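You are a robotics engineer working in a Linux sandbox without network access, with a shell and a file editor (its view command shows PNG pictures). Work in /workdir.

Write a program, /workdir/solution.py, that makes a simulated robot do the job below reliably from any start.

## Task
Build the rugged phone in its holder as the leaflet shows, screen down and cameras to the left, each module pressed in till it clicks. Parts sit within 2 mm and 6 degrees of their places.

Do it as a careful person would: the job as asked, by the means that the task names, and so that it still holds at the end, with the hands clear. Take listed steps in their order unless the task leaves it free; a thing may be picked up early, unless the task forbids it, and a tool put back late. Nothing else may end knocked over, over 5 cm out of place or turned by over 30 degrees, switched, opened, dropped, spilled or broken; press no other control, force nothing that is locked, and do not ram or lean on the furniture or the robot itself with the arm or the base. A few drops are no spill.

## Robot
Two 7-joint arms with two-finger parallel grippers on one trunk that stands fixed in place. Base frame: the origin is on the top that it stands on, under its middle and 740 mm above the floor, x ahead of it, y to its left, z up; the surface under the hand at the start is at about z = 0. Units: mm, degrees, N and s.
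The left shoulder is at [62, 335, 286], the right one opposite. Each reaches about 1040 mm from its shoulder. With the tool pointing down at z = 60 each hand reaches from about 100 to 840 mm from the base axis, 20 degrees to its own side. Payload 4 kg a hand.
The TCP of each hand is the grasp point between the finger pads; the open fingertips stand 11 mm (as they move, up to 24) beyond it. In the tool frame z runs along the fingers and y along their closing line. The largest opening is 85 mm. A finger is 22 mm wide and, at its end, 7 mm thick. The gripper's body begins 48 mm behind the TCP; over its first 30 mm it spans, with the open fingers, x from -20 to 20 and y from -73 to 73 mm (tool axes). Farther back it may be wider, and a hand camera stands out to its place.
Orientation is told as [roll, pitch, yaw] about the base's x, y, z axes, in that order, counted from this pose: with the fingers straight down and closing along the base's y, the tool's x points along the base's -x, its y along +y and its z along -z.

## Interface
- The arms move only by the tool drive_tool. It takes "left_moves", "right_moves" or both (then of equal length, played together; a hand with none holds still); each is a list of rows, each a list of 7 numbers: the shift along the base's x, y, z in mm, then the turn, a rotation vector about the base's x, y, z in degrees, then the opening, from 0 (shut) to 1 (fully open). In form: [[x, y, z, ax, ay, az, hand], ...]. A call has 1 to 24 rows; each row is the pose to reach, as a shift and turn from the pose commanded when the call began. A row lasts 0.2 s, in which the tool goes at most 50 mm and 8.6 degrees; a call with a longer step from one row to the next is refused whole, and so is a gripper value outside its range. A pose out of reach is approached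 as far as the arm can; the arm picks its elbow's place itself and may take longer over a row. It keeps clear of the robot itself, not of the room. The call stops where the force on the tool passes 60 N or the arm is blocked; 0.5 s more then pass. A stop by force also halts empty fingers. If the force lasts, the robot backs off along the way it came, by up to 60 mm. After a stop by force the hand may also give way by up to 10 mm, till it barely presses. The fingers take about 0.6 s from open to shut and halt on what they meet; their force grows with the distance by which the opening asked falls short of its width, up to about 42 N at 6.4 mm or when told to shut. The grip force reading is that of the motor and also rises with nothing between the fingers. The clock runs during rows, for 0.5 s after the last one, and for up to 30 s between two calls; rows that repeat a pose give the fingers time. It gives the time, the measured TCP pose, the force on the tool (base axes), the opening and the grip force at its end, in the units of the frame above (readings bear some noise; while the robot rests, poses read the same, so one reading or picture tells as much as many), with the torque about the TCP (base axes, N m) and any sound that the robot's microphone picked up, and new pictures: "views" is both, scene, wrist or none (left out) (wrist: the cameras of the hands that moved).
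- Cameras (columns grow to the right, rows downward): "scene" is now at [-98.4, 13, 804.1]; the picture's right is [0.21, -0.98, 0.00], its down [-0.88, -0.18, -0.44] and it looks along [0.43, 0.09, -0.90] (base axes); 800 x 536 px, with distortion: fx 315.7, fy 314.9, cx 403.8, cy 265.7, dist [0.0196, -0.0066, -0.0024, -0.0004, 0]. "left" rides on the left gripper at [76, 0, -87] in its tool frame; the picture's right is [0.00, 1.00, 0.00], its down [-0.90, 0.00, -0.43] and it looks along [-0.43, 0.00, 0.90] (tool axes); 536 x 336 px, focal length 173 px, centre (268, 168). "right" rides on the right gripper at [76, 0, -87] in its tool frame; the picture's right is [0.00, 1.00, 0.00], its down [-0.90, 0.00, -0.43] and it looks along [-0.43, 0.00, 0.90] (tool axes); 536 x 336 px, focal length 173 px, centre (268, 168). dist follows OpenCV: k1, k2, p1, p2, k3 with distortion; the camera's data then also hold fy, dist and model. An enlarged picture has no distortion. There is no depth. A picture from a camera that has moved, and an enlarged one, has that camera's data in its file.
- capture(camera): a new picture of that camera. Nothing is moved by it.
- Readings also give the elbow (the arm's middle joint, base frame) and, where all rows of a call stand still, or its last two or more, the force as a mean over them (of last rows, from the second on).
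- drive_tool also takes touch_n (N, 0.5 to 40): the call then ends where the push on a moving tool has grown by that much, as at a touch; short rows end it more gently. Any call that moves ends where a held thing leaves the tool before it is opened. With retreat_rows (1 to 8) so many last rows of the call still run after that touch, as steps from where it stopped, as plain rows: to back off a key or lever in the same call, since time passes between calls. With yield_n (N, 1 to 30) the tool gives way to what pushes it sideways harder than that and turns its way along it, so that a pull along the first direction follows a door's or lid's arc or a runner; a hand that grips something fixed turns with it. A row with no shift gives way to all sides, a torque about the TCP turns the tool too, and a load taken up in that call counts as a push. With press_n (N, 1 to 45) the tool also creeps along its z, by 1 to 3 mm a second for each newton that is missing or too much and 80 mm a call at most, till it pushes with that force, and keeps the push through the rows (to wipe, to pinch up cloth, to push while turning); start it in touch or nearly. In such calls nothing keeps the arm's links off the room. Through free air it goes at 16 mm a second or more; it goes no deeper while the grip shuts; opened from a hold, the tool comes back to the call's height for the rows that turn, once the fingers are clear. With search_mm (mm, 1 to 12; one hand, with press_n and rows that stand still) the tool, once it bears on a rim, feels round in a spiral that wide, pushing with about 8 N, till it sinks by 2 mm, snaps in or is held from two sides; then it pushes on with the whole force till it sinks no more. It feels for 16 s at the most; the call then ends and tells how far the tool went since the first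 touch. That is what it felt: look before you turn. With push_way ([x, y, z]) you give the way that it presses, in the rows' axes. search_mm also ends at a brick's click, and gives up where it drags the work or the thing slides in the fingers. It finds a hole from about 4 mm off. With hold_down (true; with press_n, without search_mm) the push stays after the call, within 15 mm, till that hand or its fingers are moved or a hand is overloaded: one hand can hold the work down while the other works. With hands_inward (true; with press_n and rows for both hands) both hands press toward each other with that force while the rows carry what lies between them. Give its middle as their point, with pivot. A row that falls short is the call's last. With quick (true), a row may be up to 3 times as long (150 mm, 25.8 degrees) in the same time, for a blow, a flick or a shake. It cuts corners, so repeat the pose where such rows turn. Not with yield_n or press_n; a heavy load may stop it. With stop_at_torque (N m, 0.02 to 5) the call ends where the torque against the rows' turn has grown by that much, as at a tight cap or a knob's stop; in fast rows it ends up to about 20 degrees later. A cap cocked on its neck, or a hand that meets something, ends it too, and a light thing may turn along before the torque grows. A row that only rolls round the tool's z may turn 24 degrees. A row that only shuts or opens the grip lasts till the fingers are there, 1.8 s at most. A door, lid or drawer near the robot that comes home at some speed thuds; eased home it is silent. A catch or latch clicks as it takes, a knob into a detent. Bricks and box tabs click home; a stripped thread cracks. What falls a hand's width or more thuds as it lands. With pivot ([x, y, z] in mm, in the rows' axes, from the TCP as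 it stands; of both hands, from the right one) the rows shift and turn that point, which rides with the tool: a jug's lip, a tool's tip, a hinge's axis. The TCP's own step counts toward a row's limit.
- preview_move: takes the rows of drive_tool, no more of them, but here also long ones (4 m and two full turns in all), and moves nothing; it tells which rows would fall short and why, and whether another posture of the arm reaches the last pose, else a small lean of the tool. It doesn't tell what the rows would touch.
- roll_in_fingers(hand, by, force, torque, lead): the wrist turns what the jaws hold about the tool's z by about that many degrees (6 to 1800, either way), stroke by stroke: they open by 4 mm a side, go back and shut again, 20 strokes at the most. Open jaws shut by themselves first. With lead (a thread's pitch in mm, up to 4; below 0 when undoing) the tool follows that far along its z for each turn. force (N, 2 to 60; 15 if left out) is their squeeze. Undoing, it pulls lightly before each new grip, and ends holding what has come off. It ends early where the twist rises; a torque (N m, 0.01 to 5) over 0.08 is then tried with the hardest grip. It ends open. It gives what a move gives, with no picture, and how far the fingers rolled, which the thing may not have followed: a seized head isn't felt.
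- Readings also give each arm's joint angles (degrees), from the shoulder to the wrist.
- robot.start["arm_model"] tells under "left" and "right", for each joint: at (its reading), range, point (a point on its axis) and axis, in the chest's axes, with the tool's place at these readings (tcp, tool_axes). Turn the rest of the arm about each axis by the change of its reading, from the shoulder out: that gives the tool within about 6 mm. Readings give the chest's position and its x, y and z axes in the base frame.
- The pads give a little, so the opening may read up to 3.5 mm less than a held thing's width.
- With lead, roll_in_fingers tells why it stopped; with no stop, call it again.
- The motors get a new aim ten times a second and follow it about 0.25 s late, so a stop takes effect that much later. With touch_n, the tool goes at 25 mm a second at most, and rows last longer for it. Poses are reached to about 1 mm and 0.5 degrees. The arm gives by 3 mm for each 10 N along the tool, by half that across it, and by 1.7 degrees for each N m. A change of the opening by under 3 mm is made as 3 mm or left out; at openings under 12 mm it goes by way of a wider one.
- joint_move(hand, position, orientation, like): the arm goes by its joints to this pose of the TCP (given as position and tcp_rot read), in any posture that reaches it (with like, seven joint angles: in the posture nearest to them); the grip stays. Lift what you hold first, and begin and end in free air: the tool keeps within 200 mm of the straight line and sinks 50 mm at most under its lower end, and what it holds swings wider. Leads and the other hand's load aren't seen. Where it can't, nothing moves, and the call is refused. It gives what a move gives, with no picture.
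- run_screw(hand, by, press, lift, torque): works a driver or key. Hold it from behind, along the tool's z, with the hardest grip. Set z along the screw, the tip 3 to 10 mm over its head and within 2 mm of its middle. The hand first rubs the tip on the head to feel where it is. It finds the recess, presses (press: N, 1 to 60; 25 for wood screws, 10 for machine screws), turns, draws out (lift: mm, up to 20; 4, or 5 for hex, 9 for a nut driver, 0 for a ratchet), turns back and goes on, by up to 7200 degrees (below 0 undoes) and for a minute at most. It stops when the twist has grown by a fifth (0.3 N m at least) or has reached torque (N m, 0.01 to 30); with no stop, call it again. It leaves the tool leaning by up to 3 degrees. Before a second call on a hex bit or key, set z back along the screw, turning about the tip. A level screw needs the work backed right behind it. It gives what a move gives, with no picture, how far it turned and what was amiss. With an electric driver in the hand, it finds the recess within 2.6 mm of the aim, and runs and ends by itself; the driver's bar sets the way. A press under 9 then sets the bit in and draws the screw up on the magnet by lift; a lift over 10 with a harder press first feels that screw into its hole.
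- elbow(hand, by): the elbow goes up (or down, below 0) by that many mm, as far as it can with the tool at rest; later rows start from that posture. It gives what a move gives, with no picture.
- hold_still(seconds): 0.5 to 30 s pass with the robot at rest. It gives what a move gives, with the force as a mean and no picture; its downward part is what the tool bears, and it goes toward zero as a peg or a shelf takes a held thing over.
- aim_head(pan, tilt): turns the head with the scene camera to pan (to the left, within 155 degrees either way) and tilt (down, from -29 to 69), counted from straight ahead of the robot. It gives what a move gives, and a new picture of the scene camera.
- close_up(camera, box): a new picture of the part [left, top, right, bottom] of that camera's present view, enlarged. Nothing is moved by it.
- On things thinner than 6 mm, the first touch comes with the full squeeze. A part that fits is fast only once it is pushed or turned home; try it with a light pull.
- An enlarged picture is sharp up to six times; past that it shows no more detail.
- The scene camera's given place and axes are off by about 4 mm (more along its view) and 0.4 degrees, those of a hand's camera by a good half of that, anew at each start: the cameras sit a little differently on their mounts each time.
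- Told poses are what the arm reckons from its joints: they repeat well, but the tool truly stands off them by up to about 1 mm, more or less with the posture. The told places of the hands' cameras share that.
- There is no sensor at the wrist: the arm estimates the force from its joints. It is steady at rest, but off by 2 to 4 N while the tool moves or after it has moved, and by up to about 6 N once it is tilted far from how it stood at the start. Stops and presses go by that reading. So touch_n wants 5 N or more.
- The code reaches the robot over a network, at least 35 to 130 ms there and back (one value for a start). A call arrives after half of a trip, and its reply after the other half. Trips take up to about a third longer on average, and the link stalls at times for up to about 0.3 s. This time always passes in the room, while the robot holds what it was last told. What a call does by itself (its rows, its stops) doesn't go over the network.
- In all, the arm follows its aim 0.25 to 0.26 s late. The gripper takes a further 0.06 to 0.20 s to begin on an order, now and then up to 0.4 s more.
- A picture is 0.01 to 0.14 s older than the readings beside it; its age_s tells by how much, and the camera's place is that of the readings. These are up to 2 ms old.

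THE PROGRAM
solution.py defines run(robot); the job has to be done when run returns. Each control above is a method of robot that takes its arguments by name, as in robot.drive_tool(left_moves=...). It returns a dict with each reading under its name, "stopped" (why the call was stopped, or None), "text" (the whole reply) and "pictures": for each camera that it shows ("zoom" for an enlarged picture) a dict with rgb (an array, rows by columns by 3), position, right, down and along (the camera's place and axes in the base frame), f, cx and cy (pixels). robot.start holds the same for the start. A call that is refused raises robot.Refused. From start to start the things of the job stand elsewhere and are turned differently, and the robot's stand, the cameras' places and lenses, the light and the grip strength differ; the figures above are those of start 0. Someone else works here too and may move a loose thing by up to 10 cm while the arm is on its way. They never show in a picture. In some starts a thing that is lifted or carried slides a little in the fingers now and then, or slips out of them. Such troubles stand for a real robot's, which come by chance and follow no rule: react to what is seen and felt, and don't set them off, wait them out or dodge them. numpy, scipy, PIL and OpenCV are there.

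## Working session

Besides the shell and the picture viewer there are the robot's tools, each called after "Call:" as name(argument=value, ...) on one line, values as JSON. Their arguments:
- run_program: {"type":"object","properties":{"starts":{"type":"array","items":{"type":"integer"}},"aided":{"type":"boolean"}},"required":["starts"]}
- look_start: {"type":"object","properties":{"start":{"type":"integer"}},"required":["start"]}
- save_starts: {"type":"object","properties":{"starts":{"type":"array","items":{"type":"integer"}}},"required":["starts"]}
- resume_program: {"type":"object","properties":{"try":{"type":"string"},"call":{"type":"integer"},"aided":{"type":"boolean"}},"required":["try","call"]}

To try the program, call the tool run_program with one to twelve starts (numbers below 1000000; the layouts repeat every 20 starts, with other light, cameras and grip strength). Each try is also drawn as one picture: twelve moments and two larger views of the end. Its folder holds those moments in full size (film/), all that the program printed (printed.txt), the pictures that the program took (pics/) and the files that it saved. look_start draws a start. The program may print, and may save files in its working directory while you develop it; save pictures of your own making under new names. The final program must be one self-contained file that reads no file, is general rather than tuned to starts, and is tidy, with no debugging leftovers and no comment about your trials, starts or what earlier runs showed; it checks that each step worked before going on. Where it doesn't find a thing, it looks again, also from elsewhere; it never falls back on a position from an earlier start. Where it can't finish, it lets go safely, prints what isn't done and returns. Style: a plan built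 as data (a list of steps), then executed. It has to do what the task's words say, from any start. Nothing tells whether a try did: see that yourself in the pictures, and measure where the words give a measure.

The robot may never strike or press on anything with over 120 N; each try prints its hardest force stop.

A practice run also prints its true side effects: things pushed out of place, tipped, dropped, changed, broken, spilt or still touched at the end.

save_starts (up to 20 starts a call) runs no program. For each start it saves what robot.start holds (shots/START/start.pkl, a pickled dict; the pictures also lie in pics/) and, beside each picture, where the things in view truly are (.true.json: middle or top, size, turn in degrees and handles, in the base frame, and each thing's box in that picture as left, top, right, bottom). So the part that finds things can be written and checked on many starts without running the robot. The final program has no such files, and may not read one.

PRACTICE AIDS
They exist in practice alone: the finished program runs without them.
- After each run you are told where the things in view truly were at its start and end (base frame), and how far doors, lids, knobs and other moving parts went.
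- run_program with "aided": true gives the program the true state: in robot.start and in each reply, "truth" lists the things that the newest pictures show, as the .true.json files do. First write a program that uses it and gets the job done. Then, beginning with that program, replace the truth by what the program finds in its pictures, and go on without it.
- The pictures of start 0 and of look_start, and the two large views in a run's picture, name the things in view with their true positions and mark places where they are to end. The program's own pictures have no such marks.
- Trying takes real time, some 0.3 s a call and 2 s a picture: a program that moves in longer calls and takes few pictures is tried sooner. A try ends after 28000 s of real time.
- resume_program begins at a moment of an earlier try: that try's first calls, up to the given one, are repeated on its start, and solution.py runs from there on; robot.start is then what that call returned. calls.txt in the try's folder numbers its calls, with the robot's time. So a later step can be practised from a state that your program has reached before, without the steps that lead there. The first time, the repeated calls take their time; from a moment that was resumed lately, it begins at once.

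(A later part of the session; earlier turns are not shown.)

Call:
run_program(starts=[100,101,102,103,104,105,106,107,108,109,110,111])

```text
start 100: the program ran to its end; ended at 1270 s after 886 calls; force stops 0; side effects: none; picture: runs/055_start100/film.png
truly, at the start (base frame, mm): screen frame middle [247.0, -41.0, 16.0], turned -91.0 degrees; earpiece middle [254.0, 281.0, 16.0], turned -111.0 degrees; main board middle [304.0, -188.0, 16.0], turned -88.0 degrees; charge board middle [314.0, 267.0, 16.0], turned -99.0 degrees; loudspeaker middle [157.0, 144.0, 16.0], turned -102.0 degrees; copper shield middle [290.0, 165.0, 15.0], turned -106.0 degrees; card module middle [169.0, 195.0, 15.0], turned -98.0 degrees; large camera middle [241.0, 231.0, 17.0], turned -105.0 degrees; medium camera middle [193.0, 296.0, 16.0], turned -111.0 degrees; small camera middle [277.0, 115.0, 16.0], turned -103.0 degrees; phone cell middle [220.0, -189.0, 17.0], turned -90.0 degrees; charging coil middle [218.0, -265.0, 14.0], turned -87.0 degrees; red power link middle [228.0, 174.0, 17.0], turned -104.0 degrees; orange bridge ribbon middle [298.0, -292.0, 17.0], turned -91.0 degrees; green back cover middle [460.0, -107.0, 7.0], turned -91.0 degrees; camera window middle [233.0, -327.0, 15.0], turned -85.0 degrees
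truly, at the end (base frame, mm): screen frame middle [373.0, -20.0, 23.0], turned -90.0 degrees; green back cover middle [373.0, -20.0, 31.0], turned -90.0 degrees; camera window middle [373.0, 31.0, 38.0], turned -90.0 degrees; fingerprint reader middle [373.0, 4.0, 38.0], turned -104.0 degrees; orange finger grip middle [373.0, -48.0, 38.0], turned -90.0 degrees

start 101: the program ran to its end; ended at 1383 s after 972 calls; force stops 0; side effects: none; picture: runs/055_start101/film.png
truly, at the start (base frame, mm): screen frame middle [240.0, 130.0, 16.0], turned -67.0 degrees; earpiece middle [274.0, 520.0, 16.0], turned -108.0 degrees; antenna block middle [324.0, 457.0, 16.0], turned -108.0 degrees; main board middle [349.0, -25.0, 16.0], turned -95.0 degrees; charge board middle [334.0, 508.0, 16.0], turned -97.0 degrees; loudspeaker middle [183.0, 379.0, 16.0], turned -100.0 degrees; copper shield middle [314.0, 406.0, 15.0], turned -103.0 degrees; card module middle [193.0, 430.0, 15.0], turned -96.0 degrees; large camera middle [264.0, 469.0, 17.0], turned -102.0 degrees; small camera middle [304.0, 355.0, 16.0], turned -101.0 degrees; phone cell middle [265.0, -17.0, 17.0], turned -96.0 degrees; charging coil middle [254.0, -92.0, 14.0], turned -93.0 degrees; red power link middle [252.0, 412.0, 17.0], turned -102.0 degrees; orange bridge ribbon middle [331.0, -128.0, 17.0], turned -97.0 degrees; green back cover middle [464.0, 255.0, 7.0], turned -73.0 degrees; camera window middle [262.0, -155.0, 15.0], turned -91.0 degrees
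truly, at the end (base frame, mm): screen frame middle [373.0, 180.0, 23.0], turned -90.0 degrees; earpiece middle [373.0, 248.0, 27.0], turned -90.0 degrees; antenna block middle [391.0, 248.0, 27.0], turned -90.0 degrees; charge board middle [386.0, 122.0, 27.0], turned -90.0 degrees; copper shield middle [390.0, 212.0, 28.0], turned -90.0 degrees; small camera middle [389.0, 231.0, 29.0], turned -90.0 degrees; green back cover middle [373.0, 180.0, 31.0], turned -90.0 degrees; camera window middle [373.0, 231.0, 38.0], turned -90.0 degrees; fingerprint reader middle [373.0, 204.0, 38.0], turned -119.0 degrees; orange finger grip middle [373.0, 152.0, 38.0], turned -90.0 degrees

start 102: the program ran to its end; ended at 1267 s after 878 calls; force stops 0; side effects: none; picture: runs/055_start102/film.png
truly, at the start (base frame, mm): screen frame middle [247.0, -31.0, 16.0], turned -104.0 degrees; vibration coin motor middle [202.0, 218.0, 15.0], turned -76.0 degrees; earpiece middle [244.0, 287.0, 16.0], turned -79.0 degrees; antenna block middle [319.0, 257.0, 16.0], turned -79.0 degrees; main board middle [296.0, -245.0, 16.0], turned -88.0 degrees; charge board middle [303.0, 306.0, 16.0], turned -67.0 degrees; loudspeaker middle [234.0, 119.0, 16.0], turned -70.0 degrees; copper shield middle [336.0, 207.0, 15.0], turned -74.0 degrees; card module middle [218.0, 168.0, 15.0], turned -66.0 degrees; large camera middle [261.0, 237.0, 17.0], turned -73.0 degrees; medium camera middle [185.0, 267.0, 16.0], turned -79.0 degrees; small camera middle [352.0, 158.0, 16.0], turned -71.0 degrees; phone cell middle [212.0, -247.0, 17.0], turned -89.0 degrees; charging coil middle [210.0, -323.0, 14.0], turned -86.0 degrees; red power link middle [279.0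, 182.0, 17.0], turned -72.0 degrees; orange bridge ribbon middle [291.0, -349.0, 17.0], turned -90.0 degrees
truly, at the end (base frame, mm): screen frame middle [373.0, -20.0, 23.0], turned -90.0 degrees; copper shield middle [390.0, 11.0, 28.0], turned -89.0 degrees; small camera middle [389.0, 31.0, 29.0], turned -90.0 degrees; green back cover middle [373.0, -20.0, 31.0], turned -90.0 degrees; camera window middle [373.0, 31.0, 38.0], turned -90.0 degrees; fingerprint reader middle [373.0, 4.0, 38.0], turned -81.0 degrees; orange finger grip middle [373.0, -48.0, 38.0], turned -90.0 degrees

start 103: the program ran to its end; ended at 1282 s after 909 calls; force stops 0; side effects: none; picture: runs/055_start103/film.png
truly, at the start (base frame, mm): screen frame middle [186.0, 244.0, 16.0], turned -81.0 degrees; earpiece middle [363.0, 535.0, 16.0], turned -89.0 degrees; antenna block middle [432.0, 492.0, 16.0], turned -89.0 degrees; main board middle [290.0, -32.0, 16.0], turned -118.0 degrees; charge board middle [424.0, 544.0, 16.0], turned -77.0 degrees; loudspeaker middle [324.0, 371.0, 16.0], turned -80.0 degrees; copper shield middle [439.0, 441.0, 15.0], turned -84.0 degrees; card module middle [317.0, 423.0, 15.0], turned -76.0 degrees; large camera middle [371.0, 483.0, 17.0], turned -83.0 degrees; medium camera middle [302.0, 526.0, 16.0], turned -89.0 degrees; small camera middle [447.0, 389.0, 16.0], turned -81.0 degrees; phone cell middle [216.0, 9.0, 17.0], turned -120.0 degrees; charging coil middle [176.0, -55.0, 14.0], turned -117.0 degrees; red power link middle [379.0, 426.0, 17.0], turned -82.0 degrees; orange bridge ribbon middle [232.0, -119.0, 17.0], turned -121.0 degrees; green back cover middle [430.0, 211.0, 7.0], turned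 -96.0 degrees
truly, at the end (base frame, mm): screen frame middle [323.0, 180.0, 23.0], turned -90.0 degrees; earpiece middle [323.0, 247.0, 27.0], turned -92.0 degrees; charge board middle [336.0, 121.0, 27.0], turned -90.0 degrees; loudspeaker middle [310.0, 121.0, 27.0], turned -91.0 degrees; copper shield middle [340.0, 211.0, 28.0], turned -90.0 degrees; card module middle [306.0, 211.0, 28.0], turned -90.0 degrees; large camera middle [307.0, 231.0, 29.0], turned -90.0 degrees; medium camera middle [324.0, 231.0, 29.0], turned -90.0 degrees; red power link middle [309.0, 190.0, 29.0], turned -90.0 degrees; green back cover middle [323.0, 180.0, 31.0], turned -90.0 degrees; camera window middle [323.0, 231.0, 38.0], turned -90.0 degrees; fingerprint reader middle [323.0, 204.0, 38.0], turned -99.0 degrees; orange finger grip middle [323.0, 152.0, 38.0], turned -90.0 degrees

start 104: the program ran to its end; ended at 1215 s after 859 calls; force stops 0; side effects: none; picture: runs/055_start104/film.png
truly, at the start (base frame, mm): screen frame middle [220.0, -3.0, 16.0], turned -95.0 degrees; earpiece middle [348.0, 335.0, 16.0], turned -112.0 degrees; antenna block middle [395.0, 268.0, 16.0], turned -112.0 degrees; main board middle [367.0, -212.0, 16.0], turned -116.0 degrees; charge board middle [408.0, 319.0, 16.0], turned -101.0 degrees; loudspeaker middle [248.0, 200.0, 16.0], turned -104.0 degrees; copper shield middle [381.0, 218.0, 15.0], turned -107.0 degrees; card module middle [261.0, 250.0, 15.0], turned -100.0 degrees; large camera middle [335.0, 284.0, 17.0], turned -106.0 degrees; medium camera middle [288.0, 351.0, 16.0], turned -112.0 degrees; small camera middle [368.0, 168.0, 16.0], turned -105.0 degrees; phone cell middle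 [292.0, -174.0, 17.0], turned -117.0 degrees; charging coil middle [255.0, -240.0, 14.0], turned -115.0 degrees; red power link middle [320.0, 228.0, 17.0], turned -105.0 degrees; orange bridge ribbon middle [314.0, -301.0, 17.0], turned -119.0 degrees; green back cover middle [469.0, 32.0, 7.0], turned -81.0 degrees
truly, at the end (base frame, mm): screen frame middle [373.0, 30.0, 23.0], turned -90.0 degrees; earpiece middle [373.0, 97.0, 27.0], turned -90.0 degrees; main board middle [373.0, 65.0, 27.0], turned -90.0 degrees; charge board middle [386.0, -29.0, 27.0], turned -90.0 degrees; loudspeaker middle [360.0, -29.0, 27.0], turned -90.0 degrees; copper shield middle [390.0, 61.0, 28.0], turned -90.0 degrees; card module middle [356.0, 61.0, 28.0], turned -90.0 degrees; large camera middle [356.0, 81.0, 29.0], turned -89.0 degrees; medium camera middle [373.0, 81.0, 29.0], turned -91.0 degrees; phone cell middle [373.0, 12.0, 28.0], turned -90.0 degrees; charging coil middle [363.0, 6.0, 32.0], turned -88.0 degrees; red power link middle [359.0, 40.0, 29.0], turned -90.0 degrees; orange bridge ribbon middle [385.0, 12.0, 29.0], turned -90.0 degrees; green back cover middle [373.0, 30.0, 31.0], turned -90.0 degrees; camera window middle [373.0, 81.0, 38.0], turned -90.0 degrees; fingerprint reader middle [373.0, 54.0, 38.0], turned -120.0 degrees

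start 105: the program ran to its end; ended at 1328 s after 919 calls; force stops 0; side effects: none; picture: runs/055_start105/film.png
truly, at the start (base frame, mm): screen frame middle [228.0, -21.0, 16.0], turned -74.0 degrees; earpiece middle [397.0, 321.0, 16.0], turned -83.0 degrees; antenna block middle [470.0, 286.0, 16.0], turned -83.0 degrees; main board middle [301.0, -248.0, 16.0], turned -77.0 degrees; charge board middle [457.0, 337.0, 16.0], turned -71.0 degrees; loudspeaker middle [375.0, 155.0, 16.0], turned -74.0 degrees; copper shield middle [483.0, 236.0, 15.0], turned -78.0 degrees; card module middle [362.0, 205.0, 15.0], turned -70.0 degrees; large camera middle [410.0, 271.0, 17.0], turned -77.0 degrees; medium camera middle [337.0, 306.0, 16.0], turned -83.0 degrees; small camera middle [495.0, 186.0, 16.0], turned -75.0 degrees; phone cell middle [219.0, -265.0, 17.0], turned -79.0 degrees; charging coil middle [231.0, -340.0, 14.0], turned -76.0 degrees; red power link middle [424.0, 215.0, 17.0], turned -76.0 degrees; orange bridge ribbon middle [315.0, -351.0, 17.0], turned -80.0 degrees; green back cover middle [478.0, 31.0, 7.0], turned -87.0 degrees
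truly, at the end (base frame, mm): screen frame middle [373.0, -20.0, 23.0], turned -90.0 degrees; earpiece middle [373.0, 48.0, 27.0], turned -89.0 degrees; main board middle [373.0, 16.0, 27.0], turned -90.0 degrees; charge board middle [386.0, -78.0, 27.0], turned -89.0 degrees; loudspeaker middle [360.0, -78.0, 27.0], turned -90.0 degrees; copper shield middle [390.0, 12.0, 28.0], turned -90.0 degrees; card module middle [356.0, 12.0, 28.0], turned -90.0 degrees; large camera middle [356.0, 31.0, 29.0], turned -90.0 degrees; medium camera middle [373.0, 31.0, 29.0], turned -90.0 degrees; phone cell middle [373.0, -38.0, 28.0], turned -90.0 degrees; charging coil middle [363.0, -44.0, 32.0], turned -91.0 degrees; red power link middle [359.0, -9.0, 29.0], turned -90.0 degrees; orange bridge ribbon middle [385.0, -38.0, 29.0], turned -90.0 degrees; green back cover middle [373.0, -20.0, 31.0], turned -90.0 degrees; camera window middle [373.0, 31.0, 38.0], turned -90.0 degrees; fingerprint reader middle [373.0, 4.0, 38.0], turned -77.0 degrees

start 106: the program ran to its end; ended at 1209 s after 869 calls; force stops 0; side effects: none; picture: runs/055_start106/film.png
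truly, at the start (base frame, mm): screen frame middle [209.0, -41.0, 16.0], turned -108.0 degrees; vibration coin motor middle [210.0, 242.0, 15.0], turned -70.0 degrees; earpiece middle [245.0, 315.0, 16.0], turned -73.0 degrees; antenna block middle [323.0, 293.0, 16.0], turned -73.0 degrees; main board middle [363.0, -236.0, 16.0], turned -85.0 degrees; charge board middle [302.0, 340.0, 16.0], turned -61.0 degrees; loudspeaker middle [253.0, 147.0, 16.0], turned -64.0 degrees; copper shield middle [345.0, 246.0, 15.0], turned -68.0 degrees; card module middle [232.0, 194.0, 15.0], turned -60.0 degrees; large camera middle [267.0, 267.0, 17.0], turned -67.0 degrees; medium camera middle [189.0, 289.0, 16.0], turned -73.0 degrees; small camera middle [366.0, 198.0, 16.0], turned -65.0 degrees; phone cell middle [279.0, -242.0, 17.0], turned -87.0 degrees; charging coil middle [280.0, -318.0, 14.0], turned -84.0 degrees; red power link middle [291.0, 215.0, 17.0], turned -66.0 degrees; orange bridge ribbon middle [362.0, -340.0, 17.0], turned -88.0 degrees
truly, at the end (base frame, mm): screen frame middle [373.0, -20.0, 23.0], turned -90.0 degrees; main board middle [373.0, 16.0, 27.0], turned -90.0 degrees; copper shield middle [390.0, 12.0, 28.0], turned -90.0 degrees; small camera middle [389.0, 31.0, 29.0], turned -90.0 degrees; green back cover middle [373.0, -20.0, 31.0], turned -90.0 degrees; camera window middle [373.0, 31.0, 38.0], turned -90.0 degrees; fingerprint reader middle [373.0, 4.0, 38.0], turned -82.0 degrees; orange finger grip middle [373.0, -48.0, 38.0], turned -90.0 degrees

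start 107: the program ran to its end; ended at 1290 s after 863 calls; force stops 0; side effects: none; picture: runs/055_start107/film.png
truly, at the start (base frame, mm): screen frame middle [212.0, 200.0, 16.0], turned -64.0 degrees; earpiece middle [303.0, 519.0, 16.0], turned -126.0 degrees; antenna block middle [332.0, 444.0, 16.0], turned -126.0 degrees; main board middle [232.0, -20.0, 16.0], turned -77.0 degrees; charge board middle [358.0, 489.0, 16.0], turned -115.0 degrees; loudspeaker middle [173.0, 413.0, 16.0], turned -118.0 degrees; copper shield middle [307.0, 398.0, 15.0], turned -121.0 degrees; large camera middle [278.0, 474.0, 17.0], turned -120.0 degrees; small camera middle [282.0, 353.0, 16.0], turned -119.0 degrees; phone cell middle [150.0, -38.0, 17.0], turned -79.0 degrees; charging coil middle [162.0, -113.0, 14.0], turned -76.0 degrees; red power link middle [250.0, 423.0, 17.0], turned -120.0 degrees; orange bridge ribbon middle [246.0, -124.0, 17.0], turned -80.0 degrees; green back cover middle [483.0, 125.0, 7.0], turned -95.0 degrees; camera window middle [188.0, -171.0, 15.0], turned -74.0 degrees; fingerprint reader middle [227.0, 383.0, 15.0], turned -125.0 degrees
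truly, at the end (base frame, mm): screen frame middle [373.0, 180.0, 23.0], turned -90.0 degrees; earpiece middle [373.0, 248.0, 27.0], turned -90.0 degrees; antenna block middle [391.0, 248.0, 27.0], turned -89.0 degrees; charge board middle [386.0, 122.0, 27.0], turned -90.0 degrees; copper shield middle [390.0, 212.0, 28.0], turned -91.0 degrees; large camera middle [356.0, 231.0, 29.0], turned -90.0 degrees; small camera middle [389.0, 231.0, 29.0], turned -87.0 degrees; green back cover middle [373.0, 180.0, 31.0], turned -90.0 degrees; camera window middle [373.0, 231.0, 38.0], turned -90.0 degrees; fingerprint reader middle [373.0, 204.0, 38.0], turned -129.0 degrees; orange finger grip middle [373.0, 152.0, 38.0], turned -90.0 degrees

start 108: the program ran to its end; ended at 1368 s after 932 calls; force stops 0; side effects: none; picture: runs/055_start108/film.png
truly, at the start (base frame, mm): screen frame middle [214.0, -9.0, 16.0], turned -104.0 degrees; vibration coin motor middle [285.0, 269.0, 15.0], turned -120.0 degrees; earpiece middle [364.0, 289.0, 16.0], turned -123.0 degrees; antenna block middle [397.0, 216.0, 16.0], turned -123.0 degrees; main board middle [286.0, -206.0, 16.0], turned -66.0 degrees; charge board middle [420.0, 263.0, 16.0], turned -111.0 degrees; loudspeaker middle [240.0, 176.0, 16.0], turned -114.0 degrees; copper shield middle [375.0, 169.0, 15.0], turned -118.0 degrees; card module middle [263.0, 223.0, 15.0], turned -110.0 degrees; large camera middle [341.0, 243.0, 17.0], turned -117.0 degrees; medium camera middle [308.0, 316.0, 16.0], turned -123.0 degrees; small camera middle [352.0, 122.0, 16.0], turned -115.0 degrees; phone cell middle [209.0, -239.0, 17.0], turned -68.0 degrees; charging coil middle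 [235.0, -311.0, 14.0], turned -65.0 degrees; red power link middle [316.0, 190.0, 17.0], turned -116.0 degrees; orange bridge ribbon middle [319.0, -305.0, 17.0], turned -69.0 degrees
truly, at the end (base frame, mm): screen frame middle [373.0, -20.0, 23.0], turned -90.0 degrees; vibration coin motor middle [355.0, 47.0, 26.0], turned -126.0 degrees; earpiece middle [373.0, 47.0, 27.0], turned -89.0 degrees; antenna block middle [391.0, 47.0, 27.0], turned -89.0 degrees; main board middle [373.0, 15.0, 27.0], turned -90.0 degrees; charge board middle [386.0, -79.0, 27.0], turned -90.0 degrees; copper shield middle [390.0, 11.0, 28.0], turned -88.0 degrees; card module middle [356.0, 11.0, 28.0], turned -90.0 degrees; large camera middle [356.0, 31.0, 29.0], turned -92.0 degrees; medium camera middle [373.0, 31.0, 29.0], turned -90.0 degrees; small camera middle [389.0, 31.0, 29.0], turned -90.0 degrees; red power link middle [359.0, -10.0, 29.0], turned -90.0 degrees; orange bridge ribbon middle [385.0, -39.0, 29.0], turned -90.0 degrees; green back cover middle [373.0, -20.0, 31.0], turned -90.0 degrees; camera window middle [374.0, 31.0, 38.0], turned -90.0 degrees; fingerprint reader middle [373.0, 4.0, 38.0], turned -127.0 degrees

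start 109: the program ran to its end; ended at 1279 s after 881 calls; force stops 0; side effects: none; picture: runs/055_start109/film.png
truly, at the start (base frame, mm): screen frame middle [138.0, -111.0, 16.0], turned -17.0 degrees; earpiece middle [82.0, 192.0, 16.0], turned -50.0 degrees; main board middle [382.0, -242.0, 16.0], turned -83.0 degrees; charge board middle [124.0, 237.0, 16.0], turned -38.0 degrees; loudspeaker middle [156.0, 41.0, 16.0], turned -41.0 degrees; copper shield middle [201.0, 167.0, 15.0], turned -44.0 degrees; card module middle [117.0, 76.0, 15.0], turned -37.0 degrees; large camera middle [121.0, 156.0, 17.0], turned -44.0 degrees; medium camera middle [40.0, 146.0, 16.0], turned -50.0 degrees; phone cell middle [298.0, -250.0, 17.0], turned -85.0 degrees; charging coil middle [302.0, -326.0, 14.0], turned -82.0 degrees; red power link middle [163.0, 117.0, 17.0], turned -43.0 degrees; orange bridge ribbon middle [385.0, -346.0, 17.0], turned -86.0 degrees; green back cover middle [350.0, 35.0, 7.0], turned -55.0 degrees; camera window middle [322.0, -387.0, 15.0], turned -80.0 degrees; orange finger grip middle [436.0, -341.0, 15.0], turned -83.0 degrees
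truly, at the end (base frame, mm): screen frame middle [278.0, -33.0, 23.0], turned -45.0 degrees; main board middle [253.0, -8.0, 27.0], turned -45.0 degrees; orange bridge ribbon middle [300.0, -37.0, 29.0], turned -45.0 degrees; green back cover middle [278.0, -33.0, 31.0], turned -45.0 degrees; camera window middle [242.0, 3.0, 38.0], turned -45.0 degrees; fingerprint reader middle [261.0, -16.0, 38.0], turned -38.0 degrees; orange finger grip middle [298.0, -53.0, 38.0], turned -45.0 degrees

start 110: the program ran to its end; ended at 1289 s after 904 calls; force stops 0; side effects: none; picture: runs/055_start110/film.png
truly, at the start (base frame, mm): screen frame middle [252.0, -71.0, 16.0], turned -70.0 degrees; earpiece middle [277.0, 326.0, 16.0], turned -74.0 degrees; antenna block middle [354.0, 303.0, 16.0], turned -74.0 degrees; main board middle [365.0, -260.0, 16.0], turned -84.0 degrees; charge board middle [334.0, 350.0, 16.0], turned -63.0 degrees; loudspeaker middle [281.0, 158.0, 16.0], turned -65.0 degrees; copper shield middle [375.0, 255.0, 15.0], turned -69.0 degrees; card module middle [261.0, 206.0, 15.0], turned -61.0 degrees; large camera middle [297.0, 278.0, 17.0], turned -68.0 degrees; medium camera middle [220.0, 302.0, 16.0], turned -74.0 degrees; small camera middle [395.0, 207.0, 16.0], turned -66.0 degrees; phone cell middle [282.0, -268.0, 17.0], turned -86.0 degrees; charging coil middle [284.0, -344.0, 14.0], turned -83.0 degrees; red power link middle [320.0, 225.0, 17.0], turned -67.0 degrees; orange bridge ribbon middle [366.0, -365.0, 17.0], turned -87.0 degrees; green back cover middle [473.0, 0.0, 7.0], turned -86.0 degrees
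truly, at the end (base frame, mm): screen frame middle [373.0, -20.0, 23.0], turned -90.0 degrees; antenna block middle [391.0, 48.0, 27.0], turned -90.0 degrees; main board middle [373.0, 16.0, 27.0], turned -90.0 degrees; charge board middle [386.0, -78.0, 27.0], turned -90.0 degrees; copper shield middle [390.0, 12.0, 28.0], turned -90.0 degrees; small camera middle [389.0, 31.0, 29.0], turned -90.0 degrees; orange bridge ribbon middle [385.0, -38.0, 29.0], turned -90.0 degrees; green back cover middle [373.0, -20.0, 31.0], turned -90.0 degrees; camera window middle [373.0, 31.0, 38.0], turned -90.0 degrees; fingerprint reader middle [373.0, 4.0, 38.0], turned -81.0 degrees; orange finger grip middle [373.0, -48.0, 38.0], turned -90.0 degrees

start 111: the program ran to its end; ended at 1301 s after 915 calls; force stops 0; side effects: none; picture: runs/055_start111/film.png
truly, at the start (base frame, mm): screen frame middle [231.0, -71.0, 16.0], turned -102.0 degrees; earpiece middle [240.0, 326.0, 16.0], turned -65.0 degrees; antenna block middle [320.0, 316.0, 16.0], turned -64.0 degrees; main board middle [286.0, -242.0, 16.0], turned -74.0 degrees; charge board middle [292.0, 359.0, 16.0], turned -53.0 degrees; loudspeaker middle [272.0, 161.0, 16.0], turned -56.0 degrees; copper shield middle [348.0, 272.0, 15.0], turned -59.0 degrees; card module middle [244.0, 205.0, 15.0], turned -52.0 degrees; large camera middle [268.0, 282.0, 17.0], turned -58.0 degrees; medium camera middle [188.0, 292.0, 16.0], turned -65.0 degrees; small camera middle [376.0, 228.0, 16.0], turned -57.0 degrees; phone cell middle [205.0, -263.0, 17.0], turned -76.0 degrees; charging coil middle [220.0, -338.0, 14.0], turned -73.0 degrees; red power link middle [299.0, 233.0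, 17.0], turned -58.0 degrees; orange bridge ribbon middle [304.0, -344.0, 17.0], turned -77.0 degrees; green back cover middle [469.0, -35.0, 7.0], turned -91.0 degrees
truly, at the end (base frame, mm): screen frame middle [373.0, -20.0, 23.0], turned -90.0 degrees; antenna block middle [391.0, 48.0, 27.0], turned -90.0 degrees; main board middle [373.0, 16.0, 27.0], turned -90.0 degrees; charge board middle [386.0, -78.0, 27.0], turned -91.0 degrees; loudspeaker middle [360.0, -78.0, 27.0], turned -90.0 degrees; copper shield middle [390.0, 12.0, 28.0], turned -90.0 degrees; large camera middle [356.0, 31.0, 29.0], turned -89.0 degrees; small camera middle [389.0, 31.0, 29.0], turned -90.0 degrees; red power link middle [359.0, -9.0, 29.0], turned -90.0 degrees; orange bridge ribbon middle [385.0, -38.0, 29.0], turned -90.0 degrees; green back cover middle [373.0, -20.0, 31.0], turned -90.0 degrees; camera window middle [373.0, 31.0, 38.0], turned -90.0 degrees; fingerprint reader middle [373.0, 4.0, 38.0], turned -71.0 degrees; orange finger grip middle [373.0, -48.0, 38.0], turned -90.0 degrees
```

```bash
cd /workdir; cat dev/snaps.py; python dev/snaps.py 055; for d in runs/055_*; do echo "$(basename $d): $(grep 'frame seated' $d/log.txt | sed 's/.* t\([0-9.]*\)) s=\([0-9.]*\).*/t\1 s\2/' | tr '\n' ' ')"; grep "PRINT\|STOPPED\|HEARD\|REFUSED" $d/log.txt | cut -c1-150; done
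```

```text
import glob,re,sys,collections
D=collections.defaultdict(list)
for d in sorted(glob.glob('/workdir/runs/03[58]*')+[x for a in sys.argv[1:] for x in glob.glob(f'/workdir/runs/{a}*')]):
    for l in open(d+'/log.txt'):
        w=l.split()
        if len(w)>2 and w[1]=='press':
            m=re.search(r':(\d+)snap',l)
            D[w[0]].append(m.group(1) if m else '--')
for k,v in D.items(): print('%-9s'%k,' '.join('%2s'%x for x in v))
frame     -- -- -- -- -- -- -- -- -- -- -- -- -- -- -- -- -- -- -- -- -- -- -- -- -- -- -- -- -- -- -- -- -- -- -- --
antenna    7  9  7  8 14  2 12  8 11  6 13  6  8  6  6 15  7 12  8  8 10 13  6  9 16  7  6  7  6  5  8 14 17 14  6 17
earpiece  22 30 22 23 14 20 22  9 20 27 21 21 25 27 20  6 28 16 29 30 29 23 22 25 22 25 17 23  7 24 22 30 17 27 28  6
motor      6  7  7  8 12  3 12  8 19  8  6  6  8 18  6  7  6  8  7 22  6  7  7  9  6  8 11  9  3 12  6  6  8  7  8  6
board     30 30 37 32 29 26 35 30 19 22 22 26 40 30 38 29 36 32 38 36 39 22 19 25 31 33 32 41 20 18 30 29 24 34 24 18
speaker   23 23  4 28 19 27 22 23  5 25  6 13 30 22 19 24 27 17 29 20 24 22 21 16 21 22 12 22 16 27 14 21 27 24 27  8
charge    26 26 31 30 16 15 27 28 50 27 47 24 14 19 23 20 28 18 18 -- -- 49 19 18 25 38 26 29 28 21 30 17 33 19 49 24 24
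card      17 29 20 22 27  8 20 12 22 25 14 21 25 29 25 30 30 27 12 22 27 27 17 18 22 23  7 19 17 22 20 31 12 29 16
shield    27 27 22 24 17 19 24 14 22 18 17 15  4 27 31 23 24 17 12 14 27 20 27 18 21 17 14 23 23 18 25 17 27 26 23
small      3  6  6  4  4 -- 10  5 12 10 12  4 18  3 10  3  8  4 14 13  6 14  4  5 17 -- 19  8  4 16 18  4  5 13 10  7
medium    14 14  4  7  7  4  4  6  4  5 16  5  6 16  6 13  6 12 14  9  9  6 17  6  6 10  7  4 17  4 13 12  4 17 12
large     14 13 23 14 24 22 28 14 17 27 27 22 31 24 29 19 19 24 22 17 21 24 27 23 22 21 25 18 24 21 28 29 31 17 23
cell      12 17 12 24 13 18 20 15 20 19 14 14 17 18 18  9 20 13 13 15 22  7 17  9 11 18 22 18 21 12 17 10  9 12  9 11 19
ribbon    16 12 16  4  4  3  2  6  6  3 10  5 14  4 12 13  6 15 13 11  8 13  9 17 13 14 19  1 10  8  5  6  5  5 13
link      24 28 20 13 18 23 14 13 16 18 17 23 20 23 28 22 24 13 24 21 15 28 24 18 14 16 16 25 23 21 16 29 25 21 29
coil      21 35 22 20 37 33 18 33 27 28 34 20 28 32 20 24 31 27 20 17 22 20 26 30 27 32 37 36 28 24 28 22 22 28 28
cover     27 23 26 18 14 25 20 15 19 21 20 25 17 19 23 21 27 16 25 20 26 25 15 16 25 26 26 20 24 23 23 23 21 20 17
grip      27 24 13 15 25 25 26 22 27 23 19 19 21 26 29 26 19 30 25 27 26 25 26 20 24 21 26 16 19 25 17 23 22 28 28
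reader    17 25 14 15 11 31 21 30 24 26 29 22 24 29 26 31 24 19 30 22 23 18 28 23 13 17 15 14 22 27 35 18 25 25 29
window    30 21 19 21 26 22 21 21 19 26 28 28 16 24 28 26 20 12 28 19 20 16 26 21 29 24 19 18 17 21 30 19 29 22
055_start100: t0.3 s0.98 t0.3 s0.97 
055_start101: t0.9 s0.98 t0.3 s0.95 
STOPPED 545.6 drive_tool ['fit', 'place', 'carry_over', 'follow', 'drive'] stopped in row 20 (left hand): the held thing left the tool; the comma [arr
PRINT copper shield: the left arm did not finish a move: stopped in row 20 (left hand): the held thing left the tool; the commanded pose is now the me
HEARD snap call 478 ['stroke', 'go', 'follow', 'drive']
STOPPED 1168.5 drive_tool ['fit', 'place', 'go', 'follow', 'drive'] stopped in row 1 (right hand): the held thing left the tool; the comma [array([373
PRINT finger grip: the right arm did not finish a move: stopped in row 1 (right hand): the held thing left the tool; the commanded pose is now the mea
PRINT finger grip: it does not go into its seat
055_start102: t0.1 s0.98 t0.1 s0.99 
055_start103: t0.1 s0.98 t0.1 s0.96 
STOPPED 628.1 drive_tool ['fit', 'place', 'carry_over', 'follow', 'drive'] stopped in row 17 (right hand): the held thing left the tool; the comm [arr
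PRINT small camera: the right arm did not finish a move: stopped in row 17 (right hand): the held thing left the tool; the commanded pose is now the m
055_start104: t0.1 s0.98 t0.2 s0.97 
055_start105: t0.7 s0.99 t0.1 s0.95 t0.2 s0.96 t0.1 s0.96 t0.1 s0.96 
055_start106: t0.2 s0.99 t0.1 s0.98 
055_start107: t0.1 s0.98 t0.1 s0.94 
055_start108: t0.2 s0.99 t0.3 s0.98 
STOPPED 798.3 drive_tool ['fit', 'place', 'go', 'follow', 'drive'] stopped in row 1 (left hand): the held thing left the tool; the comman [array([357.
PRINT large camera: the left arm did not finish a move: stopped in row 1 (left hand): the held thing left the tool; the commanded pose is now the meas
STOPPED 1045.6 drive_tool ['fit', 'place', 'carry_over', 'follow', 'drive'] stopped in row 6 (left hand): the held thing left the tool; the comman [ar
PRINT charging coil: the left arm did not finish a move: stopped in row 6 (left hand): the held thing left the tool; the commanded pose is now the mea
055_start109: t0.4 s0.98 t0.4 s0.97 
055_start110: t0.2 s0.98 t0.2 s0.98 
STOPPED 754.3 drive_tool ['fit', 'place', 'carry_over', 'follow', 'drive'] stopped in row 14 (right hand): the held thing left the tool; the comm [arr
PRINT large camera: the right arm did not finish a move: stopped in row 14 (right hand): the held thing left the tool; the commanded pose is now the m
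055_start111: t1.0 s0.99 t0.3 s0.97 
STOPPED 566.5 drive_tool ['fit', 'place', 'go', 'follow', 'drive'] stopped in row 2 (right hand): the held thing left the tool; the comma [array([354.
PRINT card module: the right arm did not finish a move: stopped in row 2 (right hand): the held thing left the tool; the commanded pose is now the mea
```

```bash
cd /workdir && W=250 python dev/ev.py 055_start105 frame; for d in runs/03[58]* runs/04[68]* runs/05[15]*; do if grep -q "^charge press.*:\(3[6-9]\|4[0-9]\|5[0-9]\)snap" $d/log.txt || [ $(grep -c "^charge press" $d/log.txt) -gt 1 ]; then echo $d; grep "charge \(seated\|press\)" $d/log.txt | cut -c1-220; fi; done
```

```text
## 055_start105 20 steps END real 1630 rss 271
frame call 24 real 341
78 frame phone l (372.9 -20.9 19.48 y-90.1 t0.7) s=0.96  
85 frame first l (227.8 -20.1 13.00 y-74.8 t0.0) s=0.57  
88 frame second l (227.7 -21.2 13.67 y-73.8 t0.0) s=0.88 0 
99 frame gripped l  [-0.21 0.08 14.60 | t0.2] v 0 74 w64.0 g17 F[0 0 2]
103 frame in hand l (373.2 -20.0 34.20 y-89.8 t0.5) s=0.99 [-0.42 0.11 -0.00 | -0.4 -0.2 0.1] 
110 frame down l  [-0.03 0.13 -0.40 | -0.0 0.3 0.2] 1.50 w64.0 g17 F[-2  1 -1]
110 frame in hand l (372.7 -21.3 21.73 y-90.3 t0.9) s=0.98 [-0.04 0.01 -0.00 | 0.2 -0.6 -0.0] 
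116 frame down l  [-0.32 -0.13 -0.30 | -0.1 0.4 0.2] 1.50 w64.0 g17 F[-1  1  0]
116 frame in hand l (372.8 -20.8 21.81 y-90.3 t0.7) s=0.98 [0.00 -0.00 -0.00 | 0.1 -0.3 0.0] 
119 frame seated l (372.8 -19.7 20.00 y-90.3 t0.7) s=0.99 [-1.41 -0.01 0.00 | 0.1 -0.7 -0.2] 
127 frame seated l (373.1 -19.4 20.00 y-90.1 t0.1) s=0.95 [-1.72 0.23 0.00 | -0.1 -0.1 0.0] 
135 frame seated l (373.1 -19.4 20.00 y-90.1 t0.2) s=0.96 [-1.71 0.22 0.00 | -0.2 -0.1 0.0] 
143 frame seated l (373.1 -19.4 20.00 y-90.1 t0.1) s=0.96 [-1.68 0.20 0.00 | -0.0 -0.1 0.0] 
frame press [0.3 -0.1] 0.0:10 
150 frame seated l (373.1 -19.3 20.00 y-90.1 t0.1) s=0.96 [-1.76 0.27 0.00 | 0.0 -0.1 -0.0] 
runs/035_start48
444 charge seated l (384.8 -78.6 25.00 y-93.8 t0.2) s=0.87 [-0.47 -0.85 1.00 | -0.2 -0.0 -3.7] 
450 charge seated l (385.4 -78.6 25.00 y-89.9 t0.2) s=0.86 [-0.50 -0.22 1.00 | 0.2 -0.1 0.3] 
charge press [0.6 0.8] -1.5:8 -1.4:12 -1.1:18 -1.0:23 -0.8:29 -0.8:35 -0.7:40 -0.6:46 0.2:50snap 
runs/035_start50
451 charge seated l (386.0 -79.7 25.00 y-88.9 t0.4) s=0.86 [0.59 -0.13 1.00 | -0.3 0.3 0.9] 
charge press [0.4 0.2] -1.4:6 -1.2:12 -1.0:17 -0.9:23 -0.7:28 -0.7:34 -0.6:39 -0.5:45 0.4:47snap 
runs/038_start59
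490 charge seated l (386.6 -78.0 25.00 y-88.9 t0.5) s=0.93 [-0.59 0.07 1.00 | 0.5 0.2 1.1] 
charge press [0.7 0.6] -1.0:6 -0.8:11 -0.7:17 -0.6:21 -0.6:26 -0.5:32 -0.5:37 -0.4:42 -0.4:48 
charge press [0.8 0.5] -1.1:8 -0.9:13 -0.8:16 -0.6:22 -0.6:27 -0.5:33 -0.4:38 -0.4:44 -0.3:49 
charge press [0.7 0.7] -1.0:9 -0.8:15 -0.6:18 -0.5:25 -0.4:30 -0.3:36 -0.3:41 -0.2:47 0.4:49snap 
runs/046_start66
512 charge seated r (386.1 -78.4 25.00 y-87.7 t0.5) s=0.88 [-0.53 -0.34 1.00 | 0.4 -0.3 2.2] 
charge press [0.1 -0.6] -0.3:8 0.2:14 0.4:21 0.5:26 0.5:33 0.6:39 0.7:46 0.9:49snap 1.0:51 
runs/046_start75
539 charge seated r (386.7 -28.4 25.00 y-88.7 t0.3) s=0.88 [-0.10 -0.50 1.00 | -0.3 -0.0 1.3] 
charge press [-0.6 0.2] -0.2:7 0.2:12 0.8:17 0.9:23 1.0:30 1.1:36 1.3:41snap 1.3:47 
runs/051_start92
507 charge seated l (336.3 72.1 25.00 y-88.3 t0.9) s=0.93 [-0.34 -0.19 1.00 | 0.4 0.8 1.6] 
charge press [0.3 -0.0] 0.1:9 0.9:15 1.1:20 1.3:27 1.4:35 2.1:40snap 2.2:46 
runs/051_start93
474 charge seated l (386.1 -78.0 25.00 y-92.7 t2.2) s=0.71 [0.03 -0.19 1.00 | -0.1 -2.2 -2.8] 
charge press [0.4 0.5] -0.2:5 -0.1:11 0.0:17 0.1:22 0.2:28 0.3:32 0.4:37 0.5:43 0.6:45 0.6:47 0.7:50 
492 charge seated l (385.9 -78.4 25.00 y-94.6 t0.6) s=0.84 [0.37 -0.39 1.00 | -0.0 -0.6 -4.6] 
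499 charge seated l (386.2 -78.3 25.00 y-89.7 t0.1) s=0.87 [0.33 -0.10 1.00 | 0.1 -0.1 0.3] 
charge press [0.2 0.4] -0.2:5 0.2:10 0.3:14 0.5:20 1.1:26snap 1.1:31 
runs/055_start100
493 charge seated r (386.2 -79.3 25.00 y-88.8 t0.4) s=0.91 [0.28 -0.20 1.00 | 0.3 0.3 1.4] 
charge press [0.5 -0.3] 0.1:7 0.5:14 0.6:18 1.2:25 1.4:31 1.6:38snap 1.6:43 
runs/055_start109
489 charge seated r (328.1 -65.6 25.00 y-46.1 t0.5) s=0.82 [0.24 0.10 1.00 | -0.2 0.4 -0.9] 
charge press [0.8 -0.5] -0.3:7 0.2:14 0.4:19 0.7:27 0.8:34 0.8:42 1.6:49snap 1.6:52 
```

```bash
cd /workdir && W=250 python dev/ev.py 055_start101 grip;  W=250 python dev/ev.py 055_start101 shield | tail -8
```

```text
## 055_start101 20 steps END real 1622 rss 271
grip call 777 real 1374
1139 grip phone r (373.4 179.5 20.70 y-90.1 t0.2) s=0.89  
1146 grip first r (383.3 -133.4 13.00 y-94.4 t0.0) s=0.94  
1148 grip second r (382.9 -133.0 13.65 y-94.2 t0.6) s=0.96 0 
1159 grip gripped r  [-0.04 -0.12 24.20 | t0.1] v 0 28 w18.0 g20 F[ 1 -2  0]
1167 grip in hand r (373.1 152.9 46.51 y-90.4 t0.1) s=1.00 [-1.39 -0.08 0.00 | 0.2 0.1 -0.1] 
STOPPED 1168.5 drive_tool [fit, place, go, follow, drive] stopped in row 1 (right hand): the held thing left the tool; the comma [array([373., 150.,  68.])]
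PRINT finger grip: the right arm did not finish a move: stopped in row 1 (right hand): the held thing left the tool; the commanded pose is now the measured one
1174 grip first r (375.7 150.2 37.00 y-90.1 t0.0) s=0.89  
1177 grip second r (375.4 150.9 38.87 y-88.6 t0.4) s=0.97 0 
1185 grip seated r (376.4 151.4 37.01 y-89.0 t3.1) s=0.96 [0.03 3.14 1.01 | 3.1 -0.4 1.1] 
1193 grip seated r (376.4 151.4 37.01 y-89.0 t2.9) s=0.96 [0.03 3.14 1.01 | 2.8 -0.5 1.1] 
1201 grip seated r (376.4 151.5 37.01 y-89.0 t3.0) s=0.98 [-0.10 3.06 1.01 | 3.0 -0.5 1.1] 
1209 grip seated r (375.9 151.7 37.01 y-88.9 t2.9) s=0.96 [-0.28 2.55 1.01 | 2.9 -0.4 1.1] 
1217 grip seated r (375.0 151.2 37.00 y-88.9 t0.6) s=0.99 [0.26 1.72 1.00 | -0.0 -0.6 1.2] 
PRINT finger grip: it does not go into its seat
1222 grip first r (375.4 151.8 37.40 y-88.6 t0.0) s=0.95  
1225 grip second r (375.2 152.0 38.09 y-88.9 t0.4) s=0.96 0 
1236 grip gripped r  [-0.70 -1.08 24.10 | t0.2] v 0 28 w18.0 g18 F[-2 -1  3]
1238 grip in hand r (372.6 152.2 46.83 y-89.7 t0.7) s=0.95 [-0.17 -1.15 0.01 | 0.2 -0.6 0.3] 
1246 grip down r  [0.00 0.24 0.26 | 0.1 0.0 0.0] 2.07 w18.0 g17 F[ 0 -1  0]
1246 grip in hand r (373.1 151.4 37.55 y-90.2 t0.3) s=0.98 [-0.02 -0.01 -0.00 | -0.2 0.2 -0.1] 
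1249 grip seated r (373.3 151.4 37.00 y-90.1 t0.6) s=0.97 [-0.04 0.01 1.00 | -0.1 -0.6 -0.0] 
grip press [1.2 0.7] -1.8:8 -1.7:11 -1.6:16 -1.4:21 -0.4:24snap -0.3:29 
633 shield first l (375.6 338.6 2.00 y-150.6 t0.0) s=0.94  
635 shield second l (375.2 338.9 0.88 y-150.5 t1.6) s=0.95 0 
652 shield gripped l  [-0.27 3.26 24.50 | t0.0] u 0 24 w13.9 g18 F[-1  2 -1]
656 shield in hand l (390.2 211.5 38.59 y-90.0 t0.4) s=0.87 [-0.28 -0.16 0.02 | -0.4 -0.0 0.0] 
662 shield down l  [0.25 -0.11 -0.44 | 0.1 0.1 0.0] 1.66 w13.9 g18 F[0 3 0]
662 shield in hand l (390.5 211.4 27.87 y-90.1 t0.2) s=0.94 [-0.00 0.04 0.01 | -0.2 0.1 0.0] 
665 shield seated l (390.8 211.2 27.00 y-90.1 t0.2) s=0.91 [0.09 0.46 1.00 | -0.1 -0.2 -0.1] 
shield press [0.1 -0.1] -0.4:8 -0.1:16 1.1:21snap 1.2:26 
```

```bash
cd /workdir && for d in runs/*; do [ -f $d/log.txt ] && grep -q "charge press" $d/log.txt && echo "$(basename $d) $(grep 'Step("charge"' $d/solution.py | sed 's/.*), (/(/') $(grep 'charge press' $d/log.txt | tr '\n' '|' | sed 's/charge press//g'| cut -c1-160)"; done | awk '{k=$2 $3 $4; n[k]++; if (n[k]<=14) print}'
```

```text
009_start15     Step("charge", "charge board", (58.5, 13, 4), "u", 21, (0, 0, -0.8), 3.2, ((4, 0, 5.5),)), 272/278  l  [0.68 0.41 -1.00 | -0.1 0.2 -0.0] 7.40 w0.0 g30 F[-1.1 -0.1  8.1]  |273/280  l  [0.78 0.41 -0.80 | -0.1 0.2 -0.0] 13.30 w0.0 g29 F[-2.2  1.4 14. ]  
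015_start15     Step("charge", "charge board", (58.5, 13, 4), "u", 21, (0, 0, -1.8), 2.4, ((3, 0, 5.5),)),  [0.8 0.5] -0.8:8 -0.6:13 -0.2:17 0.1:22 0.8:26snap 0.9:32 |
017_start0 (3, 0, 5.5)),  [0.4 -0.8] -0.3:6 -0.1:11 0.1:15 0.4:21 1.2:27snap 1.3:34 |
017_start3 (3, 0, 5.5)),  [0.5 0.4] -0.8:9 -0.6:18 -0.5:26 -0.4:31 -0.3:38 0.5:43snap 0.5:50 |
022_start0 (3, 0, 5.5)),  [0.6 -0.3] -0.6:7 -0.5:13 -0.3:20 -0.1:27 0.0:33 1.0:39snap 1.1:45 |
022_start1 (3, 0, 5.5)),  [0.8 0.7] -0.4:9 0.4:12snap 0.5:21 |
022_start3 (3, 0, 5.5)),  [0.5 -0.3] -0.8:12 -0.5:19 -0.4:25 0.4:31snap 0.5:38 |
022_start9 (3, 0, 5.5)),  [0.3 0.1] -0.8:8 -0.6:16 0.1:22snap 0.4:27 |
023_start22 (3, 0, 5.5)),  [0.4 -0.5] -0.5:9 -0.2:13 0.6:19snap 0.8:25 |
023_start24 (3, 0, 5.5)),  [0.5 0.5] -1.0:7 -0.7:12 -0.6:16 -0.3:22 0.6:28snap 0.7:33 |
023_start25 (3, 0, 5.5)),  [0.9 0.7] -0.8:7 -0.6:13 -0.1:16 0.2:21 1.1:26snap 1.2:31 |
023_start26 (3, 0, 5.5)),  [0.5 -0.1] -0.4:6 -0.1:12 0.4:18snap 0.4:24 |
023_start28 (3, 0, 5.5)),  [0.7 1.2] -0.7:5 -0.5:10 -0.2:15 0.7:20snap 0.8:25 |
023_start30 (3, 0, 5.5)),  [0.5 0.5] -1.2:7 -1.0:12 -0.9:17 -0.8:23 0.1:27snap 0.1:32 |
023_start31 (3, 0, 5.5)),  [0.5 -0.4] -1.2:9 -0.7:15 0.0:21snap 0.1:27 |
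023_start32 (3, 0, 5.5)),  [0.8 0.8] -0.4:8 0.5:12snap 0.6:19 |
044_start63 (-8, -1, 3.4)),  [0.1 0.5] -0.3:10 0.4:15 0.6:22 0.7:30 1.2:38snap 1.3:46 |
046_start64 (-8, -1, 3.4)),  [0.2 0.5] 0.2:7 0.6:12 0.9:16snap 1.0:23 |
046_start65 (-8, -1, 3.4)),  [0.4 0.6] -0.3:7 0.0:13 0.2:18 0.8:23snap 0.9:28 |
046_start66 (-8, -1, 3.4)),  [0.1 -0.6] -0.3:8 0.2:14 0.4:21 0.5:26 0.5:33 0.6:39 0.7:46 0.9:49snap 1.0:51 |
046_start67 (-8, -1, 3.4)),  [0.4 0.2] 0.1:8 0.4:14 1.0:20snap 1.1:27 |
046_start68 (-8, -1, 3.4)),  [0.4 0.3] 0.1:5 0.5:11 0.9:14 1.5:20snap 1.6:24 |
046_start70 (-8, -1, 3.4)),  [0.5 0.9] -0.5:5 -0.3:9 0.0:15 0.2:21 1.0:25snap 1.1:30 |
046_start71 (-8, -1, 3.4)),  [0.4 -0.4] 0.1:7 0.3:13 0.6:18 1.2:24snap 1.2:32 |
046_start72 (-8, -1, 3.4)),  [0.2 0.3] 0.1:9 0.6:14 1.2:21snap 1.3:28 |
046_start74 (-8, -1, 3.4)),  [-0.0 0.5] 0.1:3 0.3:8 1.0:17snap 1.1:24 |
046_start75 (-8, -1, 3.4)),  [-0.6 0.2] -0.2:7 0.2:12 0.8:17 0.9:23 1.0:30 1.1:36 1.3:41snap 1.3:47 |
048_start76 (-8, -1, 3.4)),  [0.1 -0.1] 0.0:6 0.8:11 1.0:17 1.2:22snap 1.3:29 |
048_start77 (-8, -1, 3.4)),  [0.9 0.4] 0.2:6 0.9:12snap 1.0:19 |
048_start78 (-8, -1, 3.4)),  [0.1 0.4] 0.3:7 1.2:13snap 1.3:20 |
```

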